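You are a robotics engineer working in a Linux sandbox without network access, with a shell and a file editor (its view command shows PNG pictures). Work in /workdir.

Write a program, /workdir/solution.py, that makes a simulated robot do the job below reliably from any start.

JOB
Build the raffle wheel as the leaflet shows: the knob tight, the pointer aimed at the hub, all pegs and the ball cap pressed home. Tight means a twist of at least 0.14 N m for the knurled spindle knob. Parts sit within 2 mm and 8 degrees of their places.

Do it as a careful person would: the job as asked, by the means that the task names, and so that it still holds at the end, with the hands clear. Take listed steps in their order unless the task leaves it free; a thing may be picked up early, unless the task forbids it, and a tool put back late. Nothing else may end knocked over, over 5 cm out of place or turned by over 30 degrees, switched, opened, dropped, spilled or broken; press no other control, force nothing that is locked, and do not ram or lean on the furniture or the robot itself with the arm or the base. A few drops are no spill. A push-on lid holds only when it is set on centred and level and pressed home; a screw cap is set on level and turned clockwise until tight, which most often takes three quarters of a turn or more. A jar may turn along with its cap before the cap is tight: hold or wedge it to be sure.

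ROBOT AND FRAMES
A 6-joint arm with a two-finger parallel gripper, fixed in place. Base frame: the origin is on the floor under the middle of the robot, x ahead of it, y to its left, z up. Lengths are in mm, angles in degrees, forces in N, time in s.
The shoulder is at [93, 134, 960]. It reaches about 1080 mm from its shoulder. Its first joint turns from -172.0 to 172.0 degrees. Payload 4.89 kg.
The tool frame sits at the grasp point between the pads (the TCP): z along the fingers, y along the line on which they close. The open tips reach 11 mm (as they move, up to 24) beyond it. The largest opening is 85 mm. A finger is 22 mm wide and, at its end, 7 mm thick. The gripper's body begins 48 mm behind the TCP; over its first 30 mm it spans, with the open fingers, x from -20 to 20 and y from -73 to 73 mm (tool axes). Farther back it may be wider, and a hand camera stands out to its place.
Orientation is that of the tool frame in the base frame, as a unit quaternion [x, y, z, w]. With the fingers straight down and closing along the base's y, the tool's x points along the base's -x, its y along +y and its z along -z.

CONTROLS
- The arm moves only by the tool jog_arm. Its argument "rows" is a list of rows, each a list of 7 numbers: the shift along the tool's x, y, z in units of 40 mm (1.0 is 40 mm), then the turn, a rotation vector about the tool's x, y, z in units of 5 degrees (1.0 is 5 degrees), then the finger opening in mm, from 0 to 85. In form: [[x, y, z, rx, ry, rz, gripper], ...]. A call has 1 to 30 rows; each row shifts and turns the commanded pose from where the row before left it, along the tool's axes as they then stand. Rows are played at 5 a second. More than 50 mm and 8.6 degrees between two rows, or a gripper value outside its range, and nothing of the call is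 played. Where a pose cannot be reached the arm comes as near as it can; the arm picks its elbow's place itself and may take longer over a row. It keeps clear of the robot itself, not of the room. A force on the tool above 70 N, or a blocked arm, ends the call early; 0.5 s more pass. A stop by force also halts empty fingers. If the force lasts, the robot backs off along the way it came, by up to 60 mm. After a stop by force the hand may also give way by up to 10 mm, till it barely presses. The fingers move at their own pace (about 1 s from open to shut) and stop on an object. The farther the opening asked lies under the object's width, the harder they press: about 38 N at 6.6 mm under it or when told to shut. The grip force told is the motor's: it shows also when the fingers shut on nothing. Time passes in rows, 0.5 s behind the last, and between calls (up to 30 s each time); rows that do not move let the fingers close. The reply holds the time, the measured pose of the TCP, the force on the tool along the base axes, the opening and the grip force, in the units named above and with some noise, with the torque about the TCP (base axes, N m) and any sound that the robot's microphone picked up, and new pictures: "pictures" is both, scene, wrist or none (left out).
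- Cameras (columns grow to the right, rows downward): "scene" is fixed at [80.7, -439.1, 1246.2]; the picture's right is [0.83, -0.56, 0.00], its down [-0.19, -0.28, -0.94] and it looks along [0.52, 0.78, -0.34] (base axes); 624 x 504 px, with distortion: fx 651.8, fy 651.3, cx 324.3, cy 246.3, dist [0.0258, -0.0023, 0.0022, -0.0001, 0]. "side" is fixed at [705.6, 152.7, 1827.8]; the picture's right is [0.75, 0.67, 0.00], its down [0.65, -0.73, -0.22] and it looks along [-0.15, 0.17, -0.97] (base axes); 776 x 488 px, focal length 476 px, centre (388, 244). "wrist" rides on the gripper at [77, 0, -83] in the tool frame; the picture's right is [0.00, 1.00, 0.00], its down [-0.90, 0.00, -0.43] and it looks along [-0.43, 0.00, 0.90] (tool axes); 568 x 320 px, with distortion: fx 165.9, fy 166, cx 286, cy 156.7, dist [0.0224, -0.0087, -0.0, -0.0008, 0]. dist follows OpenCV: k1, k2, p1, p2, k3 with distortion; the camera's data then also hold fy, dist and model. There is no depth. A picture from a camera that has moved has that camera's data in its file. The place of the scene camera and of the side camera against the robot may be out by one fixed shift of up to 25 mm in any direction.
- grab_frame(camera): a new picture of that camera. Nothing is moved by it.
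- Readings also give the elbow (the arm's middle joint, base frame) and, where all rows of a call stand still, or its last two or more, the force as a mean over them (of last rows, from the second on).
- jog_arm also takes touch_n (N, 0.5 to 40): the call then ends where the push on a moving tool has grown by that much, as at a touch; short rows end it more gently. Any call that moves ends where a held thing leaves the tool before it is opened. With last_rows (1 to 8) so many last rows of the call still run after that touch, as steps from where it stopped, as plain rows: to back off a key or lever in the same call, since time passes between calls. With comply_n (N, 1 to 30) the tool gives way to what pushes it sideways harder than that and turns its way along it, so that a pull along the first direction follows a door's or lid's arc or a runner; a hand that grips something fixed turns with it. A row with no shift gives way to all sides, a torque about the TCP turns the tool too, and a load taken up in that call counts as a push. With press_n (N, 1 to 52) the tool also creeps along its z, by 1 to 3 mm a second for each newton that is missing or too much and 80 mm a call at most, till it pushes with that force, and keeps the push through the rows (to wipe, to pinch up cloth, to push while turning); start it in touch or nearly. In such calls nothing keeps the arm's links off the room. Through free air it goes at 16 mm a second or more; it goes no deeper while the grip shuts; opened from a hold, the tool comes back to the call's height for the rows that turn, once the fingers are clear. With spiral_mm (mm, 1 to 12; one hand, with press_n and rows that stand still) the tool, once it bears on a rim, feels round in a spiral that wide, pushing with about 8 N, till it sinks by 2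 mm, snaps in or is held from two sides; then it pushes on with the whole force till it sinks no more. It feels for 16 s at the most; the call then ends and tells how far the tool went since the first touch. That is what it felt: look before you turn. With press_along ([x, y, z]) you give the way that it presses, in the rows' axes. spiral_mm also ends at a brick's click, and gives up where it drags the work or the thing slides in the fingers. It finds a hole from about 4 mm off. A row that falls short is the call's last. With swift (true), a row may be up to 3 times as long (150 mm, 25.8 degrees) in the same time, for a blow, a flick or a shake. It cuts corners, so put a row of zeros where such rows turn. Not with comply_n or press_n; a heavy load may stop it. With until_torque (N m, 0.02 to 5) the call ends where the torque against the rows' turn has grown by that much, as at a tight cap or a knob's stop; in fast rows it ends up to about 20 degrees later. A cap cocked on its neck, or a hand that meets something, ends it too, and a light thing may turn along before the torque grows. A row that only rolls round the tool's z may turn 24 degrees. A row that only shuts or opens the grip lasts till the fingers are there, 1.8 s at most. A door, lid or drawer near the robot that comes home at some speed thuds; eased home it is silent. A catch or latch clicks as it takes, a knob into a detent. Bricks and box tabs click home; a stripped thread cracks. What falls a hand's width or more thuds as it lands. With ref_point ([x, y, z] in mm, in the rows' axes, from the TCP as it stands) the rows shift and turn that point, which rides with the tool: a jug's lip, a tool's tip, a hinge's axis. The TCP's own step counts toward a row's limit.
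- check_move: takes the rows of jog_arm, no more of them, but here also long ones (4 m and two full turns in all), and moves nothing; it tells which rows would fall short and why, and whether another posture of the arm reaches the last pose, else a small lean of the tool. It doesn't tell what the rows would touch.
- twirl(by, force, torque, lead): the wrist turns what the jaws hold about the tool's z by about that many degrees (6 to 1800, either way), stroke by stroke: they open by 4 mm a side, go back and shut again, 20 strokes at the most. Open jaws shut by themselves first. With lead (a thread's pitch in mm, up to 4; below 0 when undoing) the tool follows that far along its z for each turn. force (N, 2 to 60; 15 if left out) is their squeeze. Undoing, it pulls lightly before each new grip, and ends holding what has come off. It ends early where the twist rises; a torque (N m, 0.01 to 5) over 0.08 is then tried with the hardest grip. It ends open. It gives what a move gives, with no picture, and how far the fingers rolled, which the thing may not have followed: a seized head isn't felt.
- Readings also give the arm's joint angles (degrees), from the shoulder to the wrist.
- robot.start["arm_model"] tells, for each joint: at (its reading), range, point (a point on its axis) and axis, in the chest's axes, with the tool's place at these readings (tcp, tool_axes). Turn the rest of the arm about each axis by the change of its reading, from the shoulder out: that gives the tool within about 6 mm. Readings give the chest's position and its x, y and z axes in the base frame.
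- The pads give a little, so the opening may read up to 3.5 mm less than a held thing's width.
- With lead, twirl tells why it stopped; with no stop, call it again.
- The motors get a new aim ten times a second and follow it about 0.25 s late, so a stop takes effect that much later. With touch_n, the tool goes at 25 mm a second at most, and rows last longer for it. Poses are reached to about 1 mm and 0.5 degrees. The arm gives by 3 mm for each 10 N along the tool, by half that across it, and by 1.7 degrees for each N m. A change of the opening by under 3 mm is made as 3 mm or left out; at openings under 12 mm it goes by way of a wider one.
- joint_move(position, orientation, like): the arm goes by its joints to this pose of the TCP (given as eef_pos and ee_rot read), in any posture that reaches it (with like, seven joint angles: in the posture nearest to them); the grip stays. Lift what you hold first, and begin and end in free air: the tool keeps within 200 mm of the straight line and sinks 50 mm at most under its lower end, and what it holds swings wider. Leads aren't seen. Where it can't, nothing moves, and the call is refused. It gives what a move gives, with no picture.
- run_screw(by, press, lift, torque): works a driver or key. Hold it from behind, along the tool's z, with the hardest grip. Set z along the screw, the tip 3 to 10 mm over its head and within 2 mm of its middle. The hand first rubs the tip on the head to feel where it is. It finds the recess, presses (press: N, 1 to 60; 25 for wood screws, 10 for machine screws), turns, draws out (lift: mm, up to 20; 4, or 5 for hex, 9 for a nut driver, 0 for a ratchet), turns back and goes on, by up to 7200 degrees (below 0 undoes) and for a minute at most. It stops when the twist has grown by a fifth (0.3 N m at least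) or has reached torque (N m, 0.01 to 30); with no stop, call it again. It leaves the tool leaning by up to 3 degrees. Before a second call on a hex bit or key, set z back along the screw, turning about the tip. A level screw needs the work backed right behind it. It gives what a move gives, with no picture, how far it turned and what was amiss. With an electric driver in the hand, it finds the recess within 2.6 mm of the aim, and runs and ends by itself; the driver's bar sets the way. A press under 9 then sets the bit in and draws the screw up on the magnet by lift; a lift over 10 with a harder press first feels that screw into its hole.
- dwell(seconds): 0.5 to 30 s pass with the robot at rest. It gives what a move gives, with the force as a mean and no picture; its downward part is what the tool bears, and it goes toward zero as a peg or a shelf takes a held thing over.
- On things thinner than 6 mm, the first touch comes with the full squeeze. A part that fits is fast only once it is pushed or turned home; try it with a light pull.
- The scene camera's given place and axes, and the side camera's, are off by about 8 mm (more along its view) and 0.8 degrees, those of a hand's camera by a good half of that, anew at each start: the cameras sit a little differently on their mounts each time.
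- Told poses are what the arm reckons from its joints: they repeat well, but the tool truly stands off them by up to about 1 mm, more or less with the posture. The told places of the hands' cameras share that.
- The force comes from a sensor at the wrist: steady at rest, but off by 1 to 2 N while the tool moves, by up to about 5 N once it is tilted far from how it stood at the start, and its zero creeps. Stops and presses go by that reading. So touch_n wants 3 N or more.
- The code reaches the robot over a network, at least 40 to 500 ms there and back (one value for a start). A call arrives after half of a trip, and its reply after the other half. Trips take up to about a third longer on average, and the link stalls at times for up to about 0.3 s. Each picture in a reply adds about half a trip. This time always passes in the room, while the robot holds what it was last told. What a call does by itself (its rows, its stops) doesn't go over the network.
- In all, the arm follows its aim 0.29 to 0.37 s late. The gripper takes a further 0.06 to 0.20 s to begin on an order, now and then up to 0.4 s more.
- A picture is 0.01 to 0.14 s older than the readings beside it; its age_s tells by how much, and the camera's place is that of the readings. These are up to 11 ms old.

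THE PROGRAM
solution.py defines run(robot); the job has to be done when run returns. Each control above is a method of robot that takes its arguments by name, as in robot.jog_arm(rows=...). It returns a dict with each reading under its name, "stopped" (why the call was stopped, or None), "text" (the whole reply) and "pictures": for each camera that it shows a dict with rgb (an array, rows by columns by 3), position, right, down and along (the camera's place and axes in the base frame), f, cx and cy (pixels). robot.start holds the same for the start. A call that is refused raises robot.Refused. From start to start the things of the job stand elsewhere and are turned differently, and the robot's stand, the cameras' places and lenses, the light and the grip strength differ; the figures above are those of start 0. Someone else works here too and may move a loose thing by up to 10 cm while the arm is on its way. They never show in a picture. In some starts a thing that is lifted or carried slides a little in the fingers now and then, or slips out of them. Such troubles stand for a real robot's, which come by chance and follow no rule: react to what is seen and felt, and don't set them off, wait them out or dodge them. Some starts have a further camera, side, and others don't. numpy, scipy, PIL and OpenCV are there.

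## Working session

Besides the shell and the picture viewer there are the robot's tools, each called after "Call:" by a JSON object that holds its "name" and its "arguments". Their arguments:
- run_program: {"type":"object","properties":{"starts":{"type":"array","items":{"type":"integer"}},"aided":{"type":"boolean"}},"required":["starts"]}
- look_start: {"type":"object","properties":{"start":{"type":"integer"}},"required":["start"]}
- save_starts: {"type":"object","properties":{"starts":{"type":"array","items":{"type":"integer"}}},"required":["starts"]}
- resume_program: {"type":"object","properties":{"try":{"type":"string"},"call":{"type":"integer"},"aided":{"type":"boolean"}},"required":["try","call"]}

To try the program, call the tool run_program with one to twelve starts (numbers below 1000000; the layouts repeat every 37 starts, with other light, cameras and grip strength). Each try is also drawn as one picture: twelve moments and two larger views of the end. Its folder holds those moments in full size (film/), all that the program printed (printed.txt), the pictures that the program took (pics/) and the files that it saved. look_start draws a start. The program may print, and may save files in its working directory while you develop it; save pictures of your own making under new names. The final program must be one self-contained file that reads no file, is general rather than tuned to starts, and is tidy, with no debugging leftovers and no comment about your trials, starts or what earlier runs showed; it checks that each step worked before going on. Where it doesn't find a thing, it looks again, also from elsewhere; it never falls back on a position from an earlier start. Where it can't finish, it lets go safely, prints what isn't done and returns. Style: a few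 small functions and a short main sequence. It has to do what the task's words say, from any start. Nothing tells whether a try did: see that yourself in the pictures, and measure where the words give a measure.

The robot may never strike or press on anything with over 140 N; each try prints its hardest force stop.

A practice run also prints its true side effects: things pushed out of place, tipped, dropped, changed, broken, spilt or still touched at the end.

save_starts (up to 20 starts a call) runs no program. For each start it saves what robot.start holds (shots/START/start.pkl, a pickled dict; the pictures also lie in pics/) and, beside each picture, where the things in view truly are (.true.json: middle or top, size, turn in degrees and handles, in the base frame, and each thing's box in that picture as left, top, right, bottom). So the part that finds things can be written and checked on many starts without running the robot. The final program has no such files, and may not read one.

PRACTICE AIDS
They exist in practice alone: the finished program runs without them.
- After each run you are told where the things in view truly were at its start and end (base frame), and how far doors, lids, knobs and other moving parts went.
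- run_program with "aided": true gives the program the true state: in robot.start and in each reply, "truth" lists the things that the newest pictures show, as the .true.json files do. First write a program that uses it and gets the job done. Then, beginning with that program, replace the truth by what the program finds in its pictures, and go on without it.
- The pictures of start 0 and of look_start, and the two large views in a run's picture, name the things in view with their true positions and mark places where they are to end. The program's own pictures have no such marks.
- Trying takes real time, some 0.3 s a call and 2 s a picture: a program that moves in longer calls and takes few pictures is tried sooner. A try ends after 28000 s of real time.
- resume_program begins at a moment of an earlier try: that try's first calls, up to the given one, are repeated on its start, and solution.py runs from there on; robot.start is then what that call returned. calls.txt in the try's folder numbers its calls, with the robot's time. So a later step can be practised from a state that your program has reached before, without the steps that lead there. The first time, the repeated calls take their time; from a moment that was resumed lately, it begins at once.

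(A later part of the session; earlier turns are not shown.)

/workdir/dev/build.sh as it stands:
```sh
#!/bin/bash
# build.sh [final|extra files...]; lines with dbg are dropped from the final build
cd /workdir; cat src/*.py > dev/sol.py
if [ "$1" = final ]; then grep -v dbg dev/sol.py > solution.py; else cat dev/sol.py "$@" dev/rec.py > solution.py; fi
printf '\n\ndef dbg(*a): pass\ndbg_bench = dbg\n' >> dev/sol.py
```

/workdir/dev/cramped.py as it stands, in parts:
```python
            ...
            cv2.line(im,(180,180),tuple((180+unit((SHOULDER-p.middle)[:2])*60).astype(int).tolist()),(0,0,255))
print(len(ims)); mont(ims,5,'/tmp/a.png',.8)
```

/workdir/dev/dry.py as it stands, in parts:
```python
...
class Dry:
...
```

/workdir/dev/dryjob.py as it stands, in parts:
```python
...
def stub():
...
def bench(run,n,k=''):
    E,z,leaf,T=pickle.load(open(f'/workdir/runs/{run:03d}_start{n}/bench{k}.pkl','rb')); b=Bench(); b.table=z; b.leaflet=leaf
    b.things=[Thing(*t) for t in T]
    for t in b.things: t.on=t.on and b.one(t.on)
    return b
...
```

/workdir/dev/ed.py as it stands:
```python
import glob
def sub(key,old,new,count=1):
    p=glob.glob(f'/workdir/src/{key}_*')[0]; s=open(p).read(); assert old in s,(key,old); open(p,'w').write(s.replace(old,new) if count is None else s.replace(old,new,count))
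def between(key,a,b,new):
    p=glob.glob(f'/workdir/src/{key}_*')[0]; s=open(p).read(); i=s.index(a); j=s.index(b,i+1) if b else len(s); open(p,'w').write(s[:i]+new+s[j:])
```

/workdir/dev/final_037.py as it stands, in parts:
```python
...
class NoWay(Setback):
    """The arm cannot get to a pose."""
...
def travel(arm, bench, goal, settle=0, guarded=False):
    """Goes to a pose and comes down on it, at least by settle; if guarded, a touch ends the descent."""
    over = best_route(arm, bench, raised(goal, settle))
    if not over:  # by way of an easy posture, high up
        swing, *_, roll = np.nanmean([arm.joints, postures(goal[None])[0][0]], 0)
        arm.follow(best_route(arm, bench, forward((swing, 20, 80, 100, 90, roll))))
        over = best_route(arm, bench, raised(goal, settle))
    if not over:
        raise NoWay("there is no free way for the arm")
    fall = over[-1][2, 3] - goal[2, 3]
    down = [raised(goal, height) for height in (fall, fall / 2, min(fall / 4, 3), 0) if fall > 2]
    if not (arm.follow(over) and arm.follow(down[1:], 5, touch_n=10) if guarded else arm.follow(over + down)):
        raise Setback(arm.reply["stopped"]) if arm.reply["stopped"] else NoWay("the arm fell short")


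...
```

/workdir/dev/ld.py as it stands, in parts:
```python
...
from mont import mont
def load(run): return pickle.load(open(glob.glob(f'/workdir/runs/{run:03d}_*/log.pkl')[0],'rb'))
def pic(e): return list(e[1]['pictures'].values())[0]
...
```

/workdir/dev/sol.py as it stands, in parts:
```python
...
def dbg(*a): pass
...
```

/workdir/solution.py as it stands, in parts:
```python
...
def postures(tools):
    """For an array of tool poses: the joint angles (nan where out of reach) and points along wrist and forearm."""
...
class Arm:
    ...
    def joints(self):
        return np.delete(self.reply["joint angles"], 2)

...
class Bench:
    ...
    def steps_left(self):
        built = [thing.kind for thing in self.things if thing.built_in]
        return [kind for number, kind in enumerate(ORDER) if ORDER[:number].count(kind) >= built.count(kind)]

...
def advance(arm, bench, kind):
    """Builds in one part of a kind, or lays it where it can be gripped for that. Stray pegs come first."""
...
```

View /tmp/end0.png

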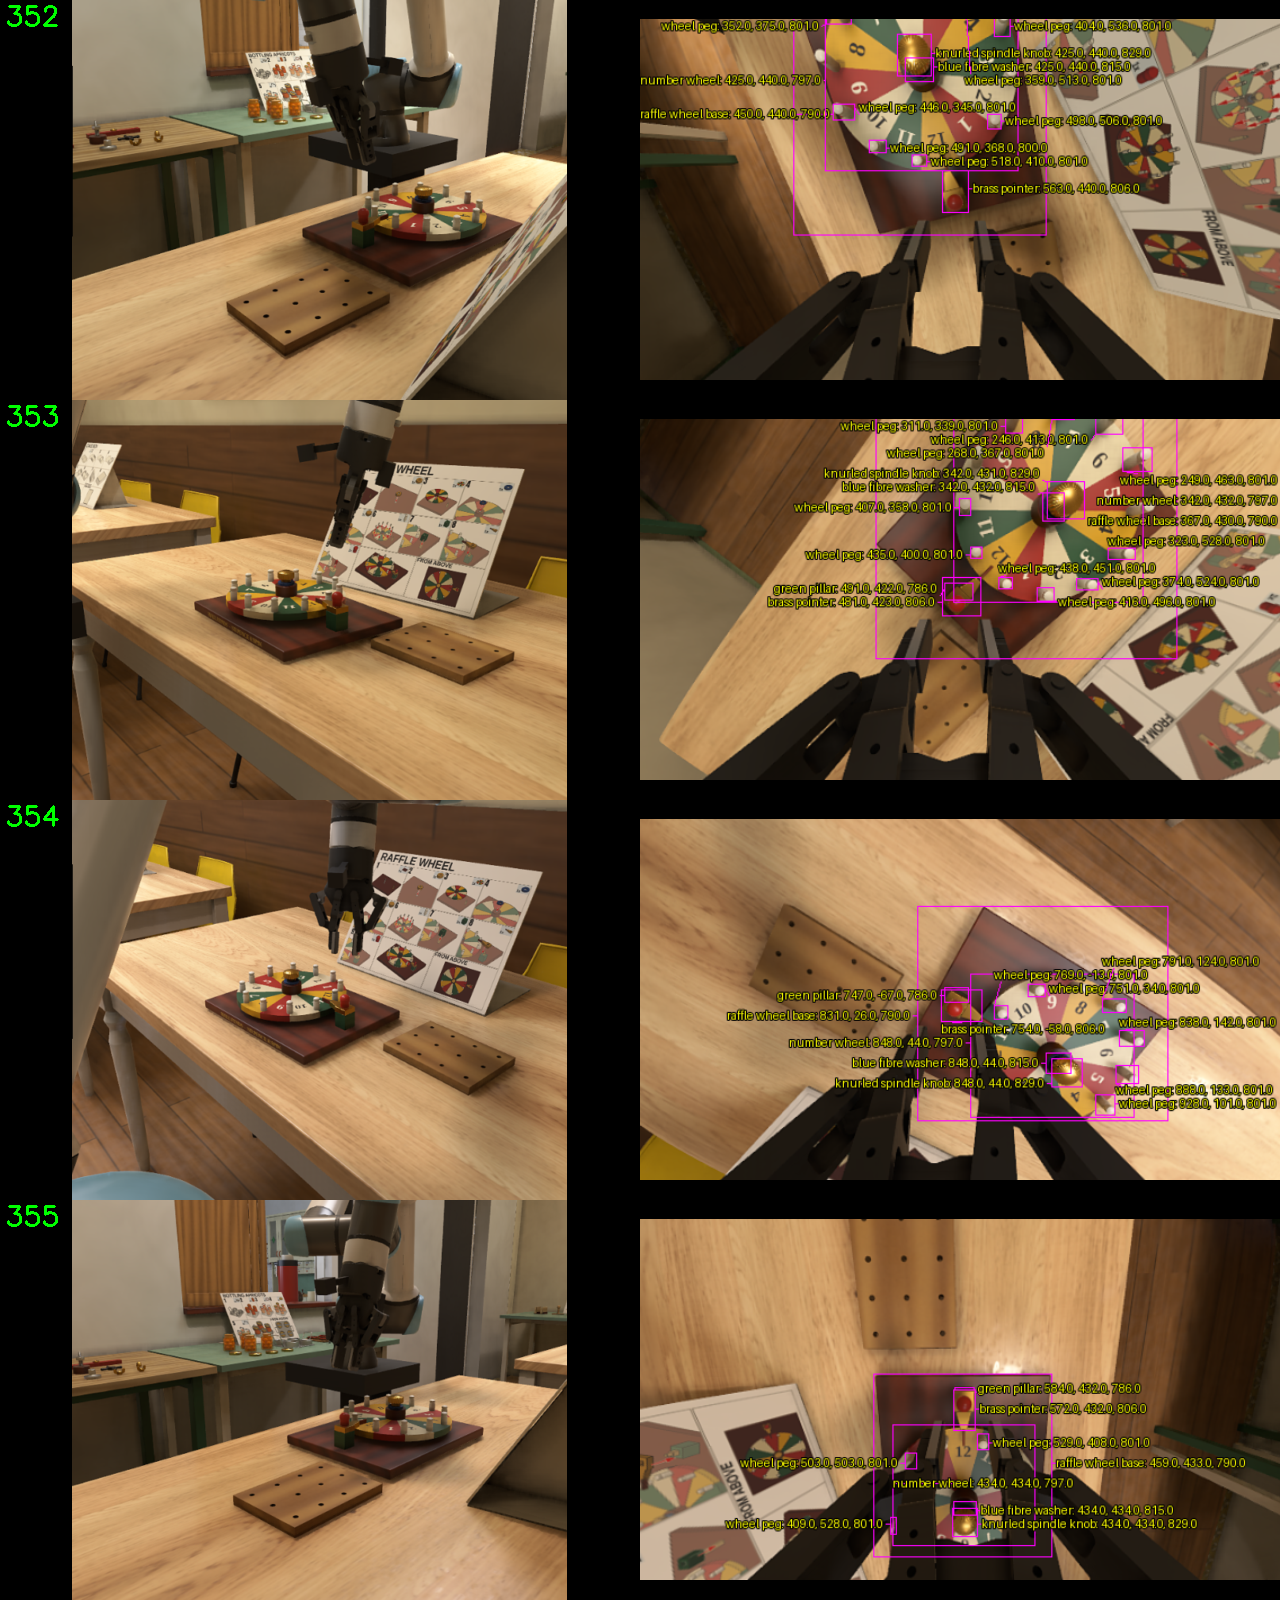

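```bash
cd /workdir; cat > dev/ends.py <<'E'
"ends.py RUN: the built wheel, enlarged, in the film's last moment"
import sys,glob,cv2,numpy as np
run=int(sys.argv[1]); ims=[]
for d in sorted(glob.glob(f'/workdir/runs/{run:03d}_*')):
    a=cv2.imread(sorted(glob.glob(d+'/film/*.png'))[-1]); b=cv2.imread(sorted(glob.glob(d+'/film/*.png'))[0]); f=a.astype(np.float32)+8
    B,G,R=f[...,0],f[...,1],f[...,2]
    red=((R>3*G)&(R>80)).astype(np.float32); new=np.abs(cv2.blur(f,(5,5))-cv2.blur(b.astype(np.float32)+8,(5,5))).sum(2)>30
    m=cv2.GaussianBlur(red*new,(0,0),30); y,x=np.unravel_index(m.argmax(),m.shape)
    im=cv2.getRectSubPix(a,(220,120),(float(x),float(y))); im=cv2.resize(im,None,fx=2.6,fy=2.6,interpolation=cv2.INTER_CUBIC)
    im=(255*(im/255)**.75).astype(np.uint8); cv2.putText(im,d[-3:],(5,25),0,.9,(0,255,0),2); ims.append(im)
while len(ims)%3: ims.append(0*ims[0])
cv2.imwrite('/tmp/a.png',np.vstack([np.hstack(ims[k:k+3]) for k in range(0,len(ims),3)]))
E
python dev/ends.py 37 && echo ok
```

```text
ok
```

View /tmp/a.png

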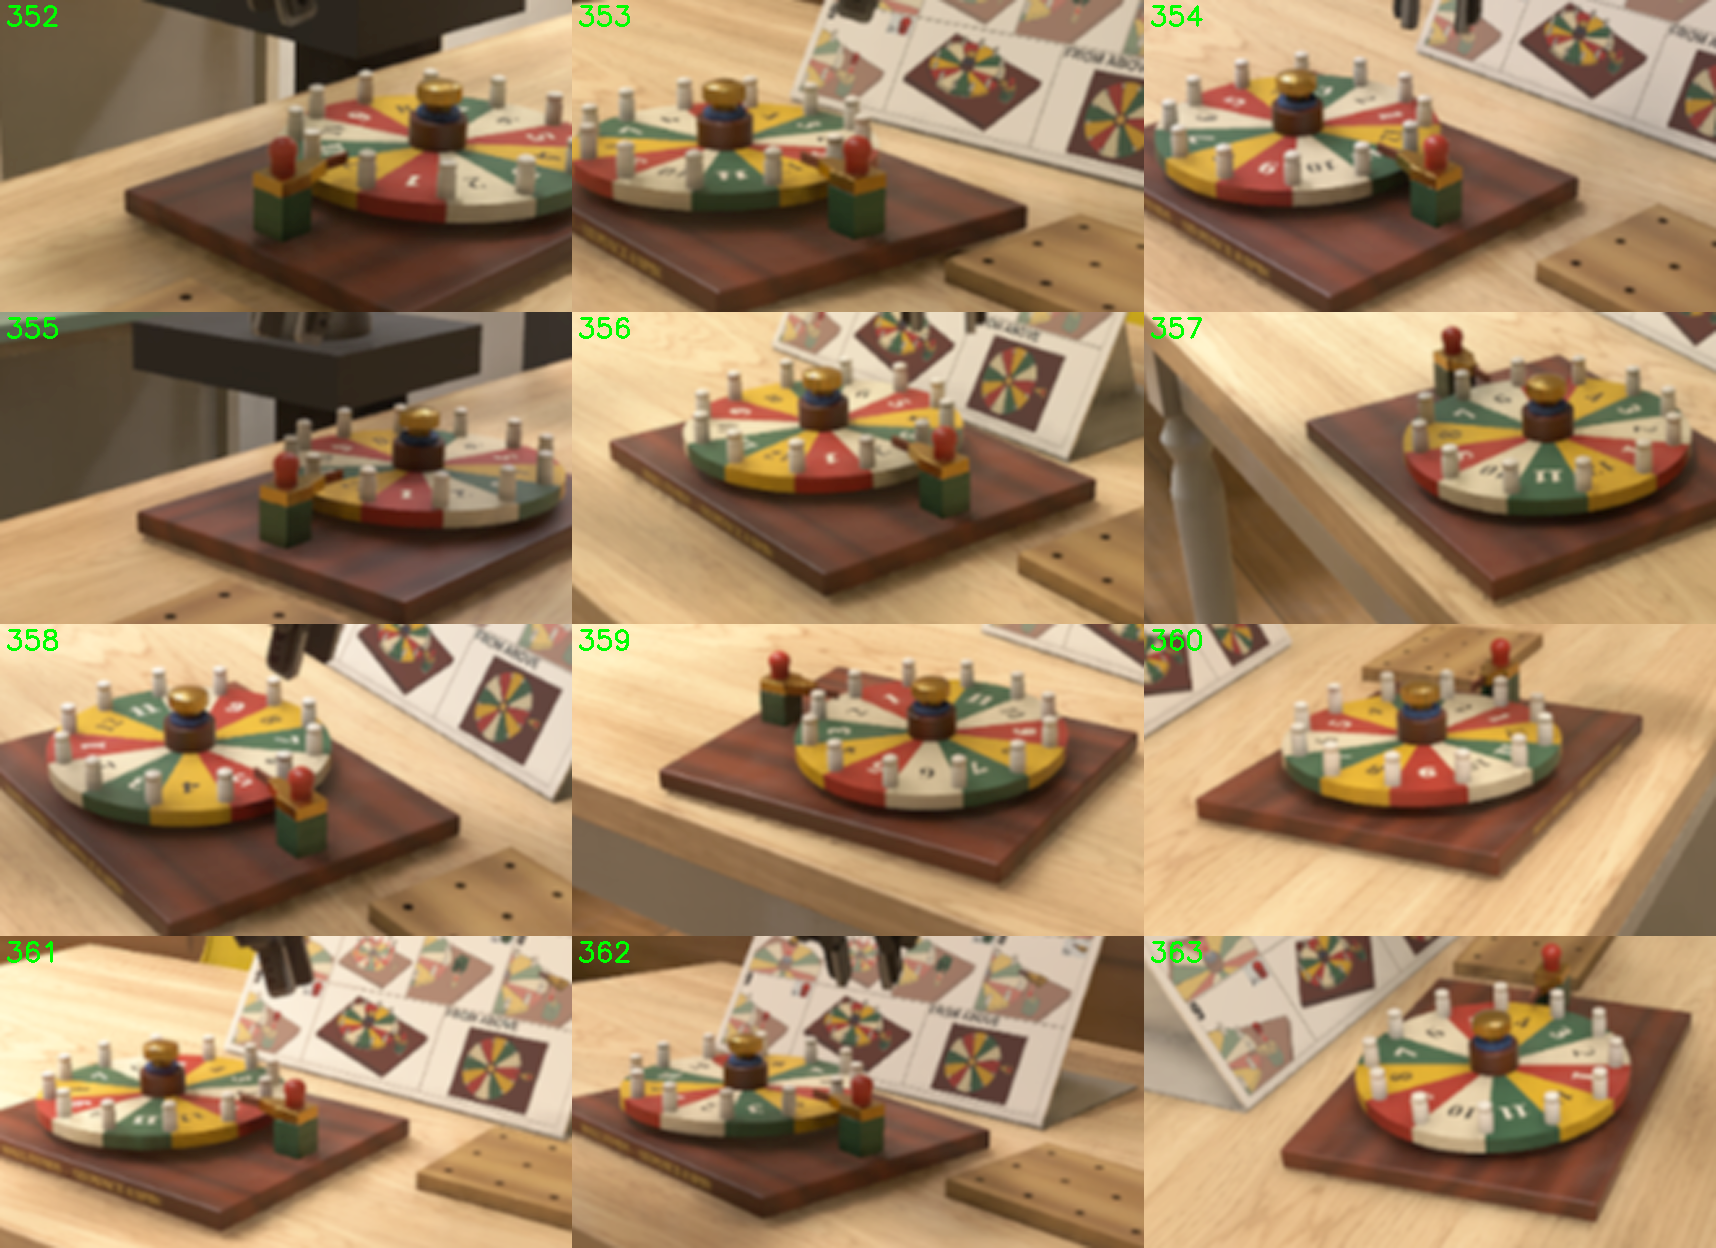

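```bash
cd /workdir; head -5 runs/037_start363/calls.txt | cut -c1-250; cat > /tmp/c.py <<'E'
import sys,json,glob,re,numpy as np
d=sys.argv[1]
P=sorted(glob.glob(d+'/pics/*wrist.json'),key=lambda f:int(f.split('/')[-1].split('_')[0]))
print(open(P[5]).read()[:600])
E
python /tmp/c.py runs/037_start363; grep -n "twirl" runs/037_start363/calls.txt | cut -c1-120; grep -n "twirl" runs/037_start356/calls.txt | cut -c1-120
```

```text
1 4.5 s jog_arm
2 4.7 s grab_frame
3 8.3 s jog_arm
4 8.5 s grab_frame
5 10.3 s jog_arm
{"position": [421.6, 438.8, 1156.4], "right": [-0.5539, -0.8326, 0.0013], "down": [-0.8096, 0.539, 0.2324], "along": [-0.1943, 0.1277, -0.9726], "f": 165.9, "cx": 286.0, "cy": 156.7, "fy": 166.0, "dist": [0.0224, -0.0087, -0.0, -0.0008, 0], "model": "radial", "age_s": 0.077}
248:248 510.5 s twirl
250:250 566.9 s twirl
252:252 629.6 s twirl
254:254 643.6 s twirl
236:236 518.6 s twirl
238:238 575.7 s twirl
240:240 641.2 s twirl
```

```bash
cd /workdir; cat > /tmp/c.py <<'E'
import sys,json,glob,re,numpy as np
d=sys.argv[1]; a,b=map(float,sys.argv[2:4])
C=[l.split() for l in open(d+'/calls.txt')]; G=[(int(c[0]),float(c[1])) for c in C if c[3]=='grab_frame']
P=[f for f in sorted(glob.glob(d+'/pics/*wrist.json'),key=lambda f:int(f.split('/')[-1].split('_')[0]))]
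print(len(G),len(P)); P=P[len(P)-len(G):]; out=[]
for (i,t),f in zip(G,P):
    j=json.load(open(f)); p=np.array(j['position'])
    if a<t<b and p[2]>1100: out.append(f"{i}@{t:.0f}:{p[0]:.0f},{p[1]:.0f},{p[2]:.0f}")
print(' '.join(out))
E
python /tmp/c.py runs/037_start363 0 3000; python /tmp/c.py runs/037_start356 0 3000
```

```text
413 414
2@5:397,400,1156 4@8:606,152,1156 6@10:564,262,1157 8@13:503,356,1157 10@14:422,439,1156 12@16:328,501,1157 14@18:221,546,1157 16@20:107,567,1158 18@22:-6,565,1157 37@72:-7,566,1156 39@74:111,566,1156 41@76:222,545,1157 43@77:329,501,1157 45@79:424,437,1158 47@81:503,355,1157 49@83:565,259,1157 51@85:608,153,1157 148@279:617,90,1157 150@281:583,216,1156 152@283:518,330,1157 154@285:429,429,1157 156@287:320,501,1157 158@289:196,548,1158 160@291:66,566,1158 162@293:-30,559,1157 273@692:626,29,1157 275@694:598,176,1157 277@697:533,310,1156 279@699:436,422,1157 281@701:312,506,1157 283@703:172,554,1157 285@706:23,566,1157 287@708:-30,557,1157 338@823:606,148,1157 340@825:563,254,1157 342@827:502,351,1157 344@829:422,434,1156 346@831:328,496,1157 348@833:222,542,1157 350@835:108,562,1157 352@837:-5,561,1157 403@953:619,90,1156 405@955:582,216,1156 407@957:517,330,1158 409@959:429,427,1157 411@961:320,502,1157 413@963:197,548,1157 415@965:66,566,1157 417@967:-29,559,1156 469@1089:623,29,1156 471@1091:596,176,1157 473@1093:533,309,1157 475@1095:434,423,1157 477@1097:312,506,1157 479@1099:172,553,1158 481@1101:24,564,1157 483@1103:-30,557,1158 547@1258:-6,562,1157 549@1260:108,564,1157 551@1262:222,542,1156 553@1264:326,497,1157 555@1266:423,434,1156 557@1268:502,352,1158 559@1270:564,256,1157 561@1272:606,149,1157 1107@2201:618,90,1157 1109@2203:582,217,1156 1111@2205:517,331,1157 1113@2207:427,428,1156 1115@2209:318,502,1157 1117@2212:195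,548,1158 1119@2214:64,565,1156 1121@2215:-30,558,1157
339 340
2@5:302,464,1157 4@9:55,502,1158 6@12:168,492,1157 8@14:278,453,1157 10@16:375,394,1157 12@18:455,311,1157 14@20:515,213,1157 16@23:553,105,1157 18@25:562,-10,1157 37@74:51,509,1156 39@77:165,497,1157 41@79:274,460,1158 43@81:371,402,1158 45@83:454,320,1158 47@86:515,225,1158 49@88:554,116,1157 51@90:568,3,1158 99@210:567,-57,1158 101@212:563,77,1156 103@214:527,203,1157 105@217:460,316,1158 107@219:364,408,1157 109@222:250,472,1157 111@224:122,506,1157 113@226:-10,504,1157 247@655:555,-115,1156 249@658:568,34,1157 251@660:536,179,1158 253@662:463,310,1158 255@665:359,413,1157 257@667:226,482,1157 259@670:79,509,1157 261@672:-15,506,1157 449@1016:568,5,1158 451@1019:556,119,1157 453@1021:516,225,1157 455@1023:454,323,1156 457@1025:372,402,1157 459@1027:274,462,1157 461@1030:165,498,1157 463@1032:51,509,1157 948@1795:566,-55,1160 950@1797:563,77,1156 952@1799:528,202,1158 954@1802:460,315,1157 956@1804:366,408,1157 958@1807:251,473,1157 960@1809:123,506,1158 962@1812:-8,505,1158
```

```bash
cd /workdir; dev/build.sh; cp dev/final_037.py solution.py; cat > /tmp/dj.py <<'E'
import sys,time,os,traceback; sys.path.insert(0,'/workdir/dev')
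from dryjob import *
import dryjob
stub()
def job(n,b,seed):
    r=Dry(n%37); arm=Arm(r); sol.CHANCE=np.random.default_rng(seed); errs=[]
    for _ in range(40):
        if not b.steps_left(): break
        try: advance(arm,b,b.steps_left()[0])
        except Setback as e:
            tb=e.__traceback__; names=[]; 
            while tb.tb_next: tb=tb.tb_next; names.append(tb.tb_frame.f_code.co_name)
            g=tb.tb_frame.f_locals.get('goal'); errs.append((str(e)[:16],b.steps_left()[0],names[-3:-1],None if g is None else (g[:3,3].round(),g[:3,2],postures(g[None])[0][0].round()),arm.joints.round()))
            if isinstance(e,NoWay): pickle.dump((b,g,arm.reply,arm.held,arm.opening),open(f'/tmp/noway_{n}_{seed}.pkl','wb'))
            if arm.held or len(errs)>2 or 'room' in str(e): break
    print(n,n%37,seed,len(b.steps_left()),*errs,flush=True)
for d in sys.argv[2:]:
    run,n=map(int,d.split(':'))
    for seed in range(int(sys.argv[1])): job(n,bench(run,n),seed)
E
ls runs/*/bench.pkl | sed 's/runs.//; s/.bench.pkl//; s/_start/ /' | awk '$2%37==30 || $2%37==23' | tr '\n' ';'
(OMP_NUM_THREADS=1 timeout 400 python /tmp/dj.py 3 34:326 31:289 > /tmp/d0.txt 2>&1 & OMP_NUM_THREADS=1 timeout 400 python /tmp/dj.py 3 33:319 24:208  > /tmp/d1.txt 2>&1; wait); cat /tmp/d0.txt /tmp/d1.txt | cut -c1-600
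```

```text
013 104;018 141;019 141;020 178;023 208;024 208;024 252;031 289;033 319;034 326;326 30 0 4 ('there was no roo', 'peg', [], None, array([ 42.,  48.,  69., 118.,  90.,  23.]))
326 30 1 4 ('there was no roo', 'peg', [], None, array([  42.,   48.,   69.,  118.,   90., -157.]))
326 30 2 4 ('there was no roo', 'peg', [], None, array([  42.,   48.,   69.,  118.,   90., -157.]))
319 23 0 0
319 23 1 0
319 23 2 0
208 23 0 0
208 23 1 0
208 23 2 0
```

```bash
cd /workdir; python - <<'E'
import sys; sys.path.insert(0,'dev')
from ed import *
sub('f','''    if not over:
        raise NoWay("there is no free way for the arm")''','''    if not over:
        dbg("NOWAY", goal.round(4).tolist(), settle, arm.opening, arm.joints)
        raise NoWay("there is no free way for the arm")''')
E
dev/build.sh
```

```text
(no output)
```

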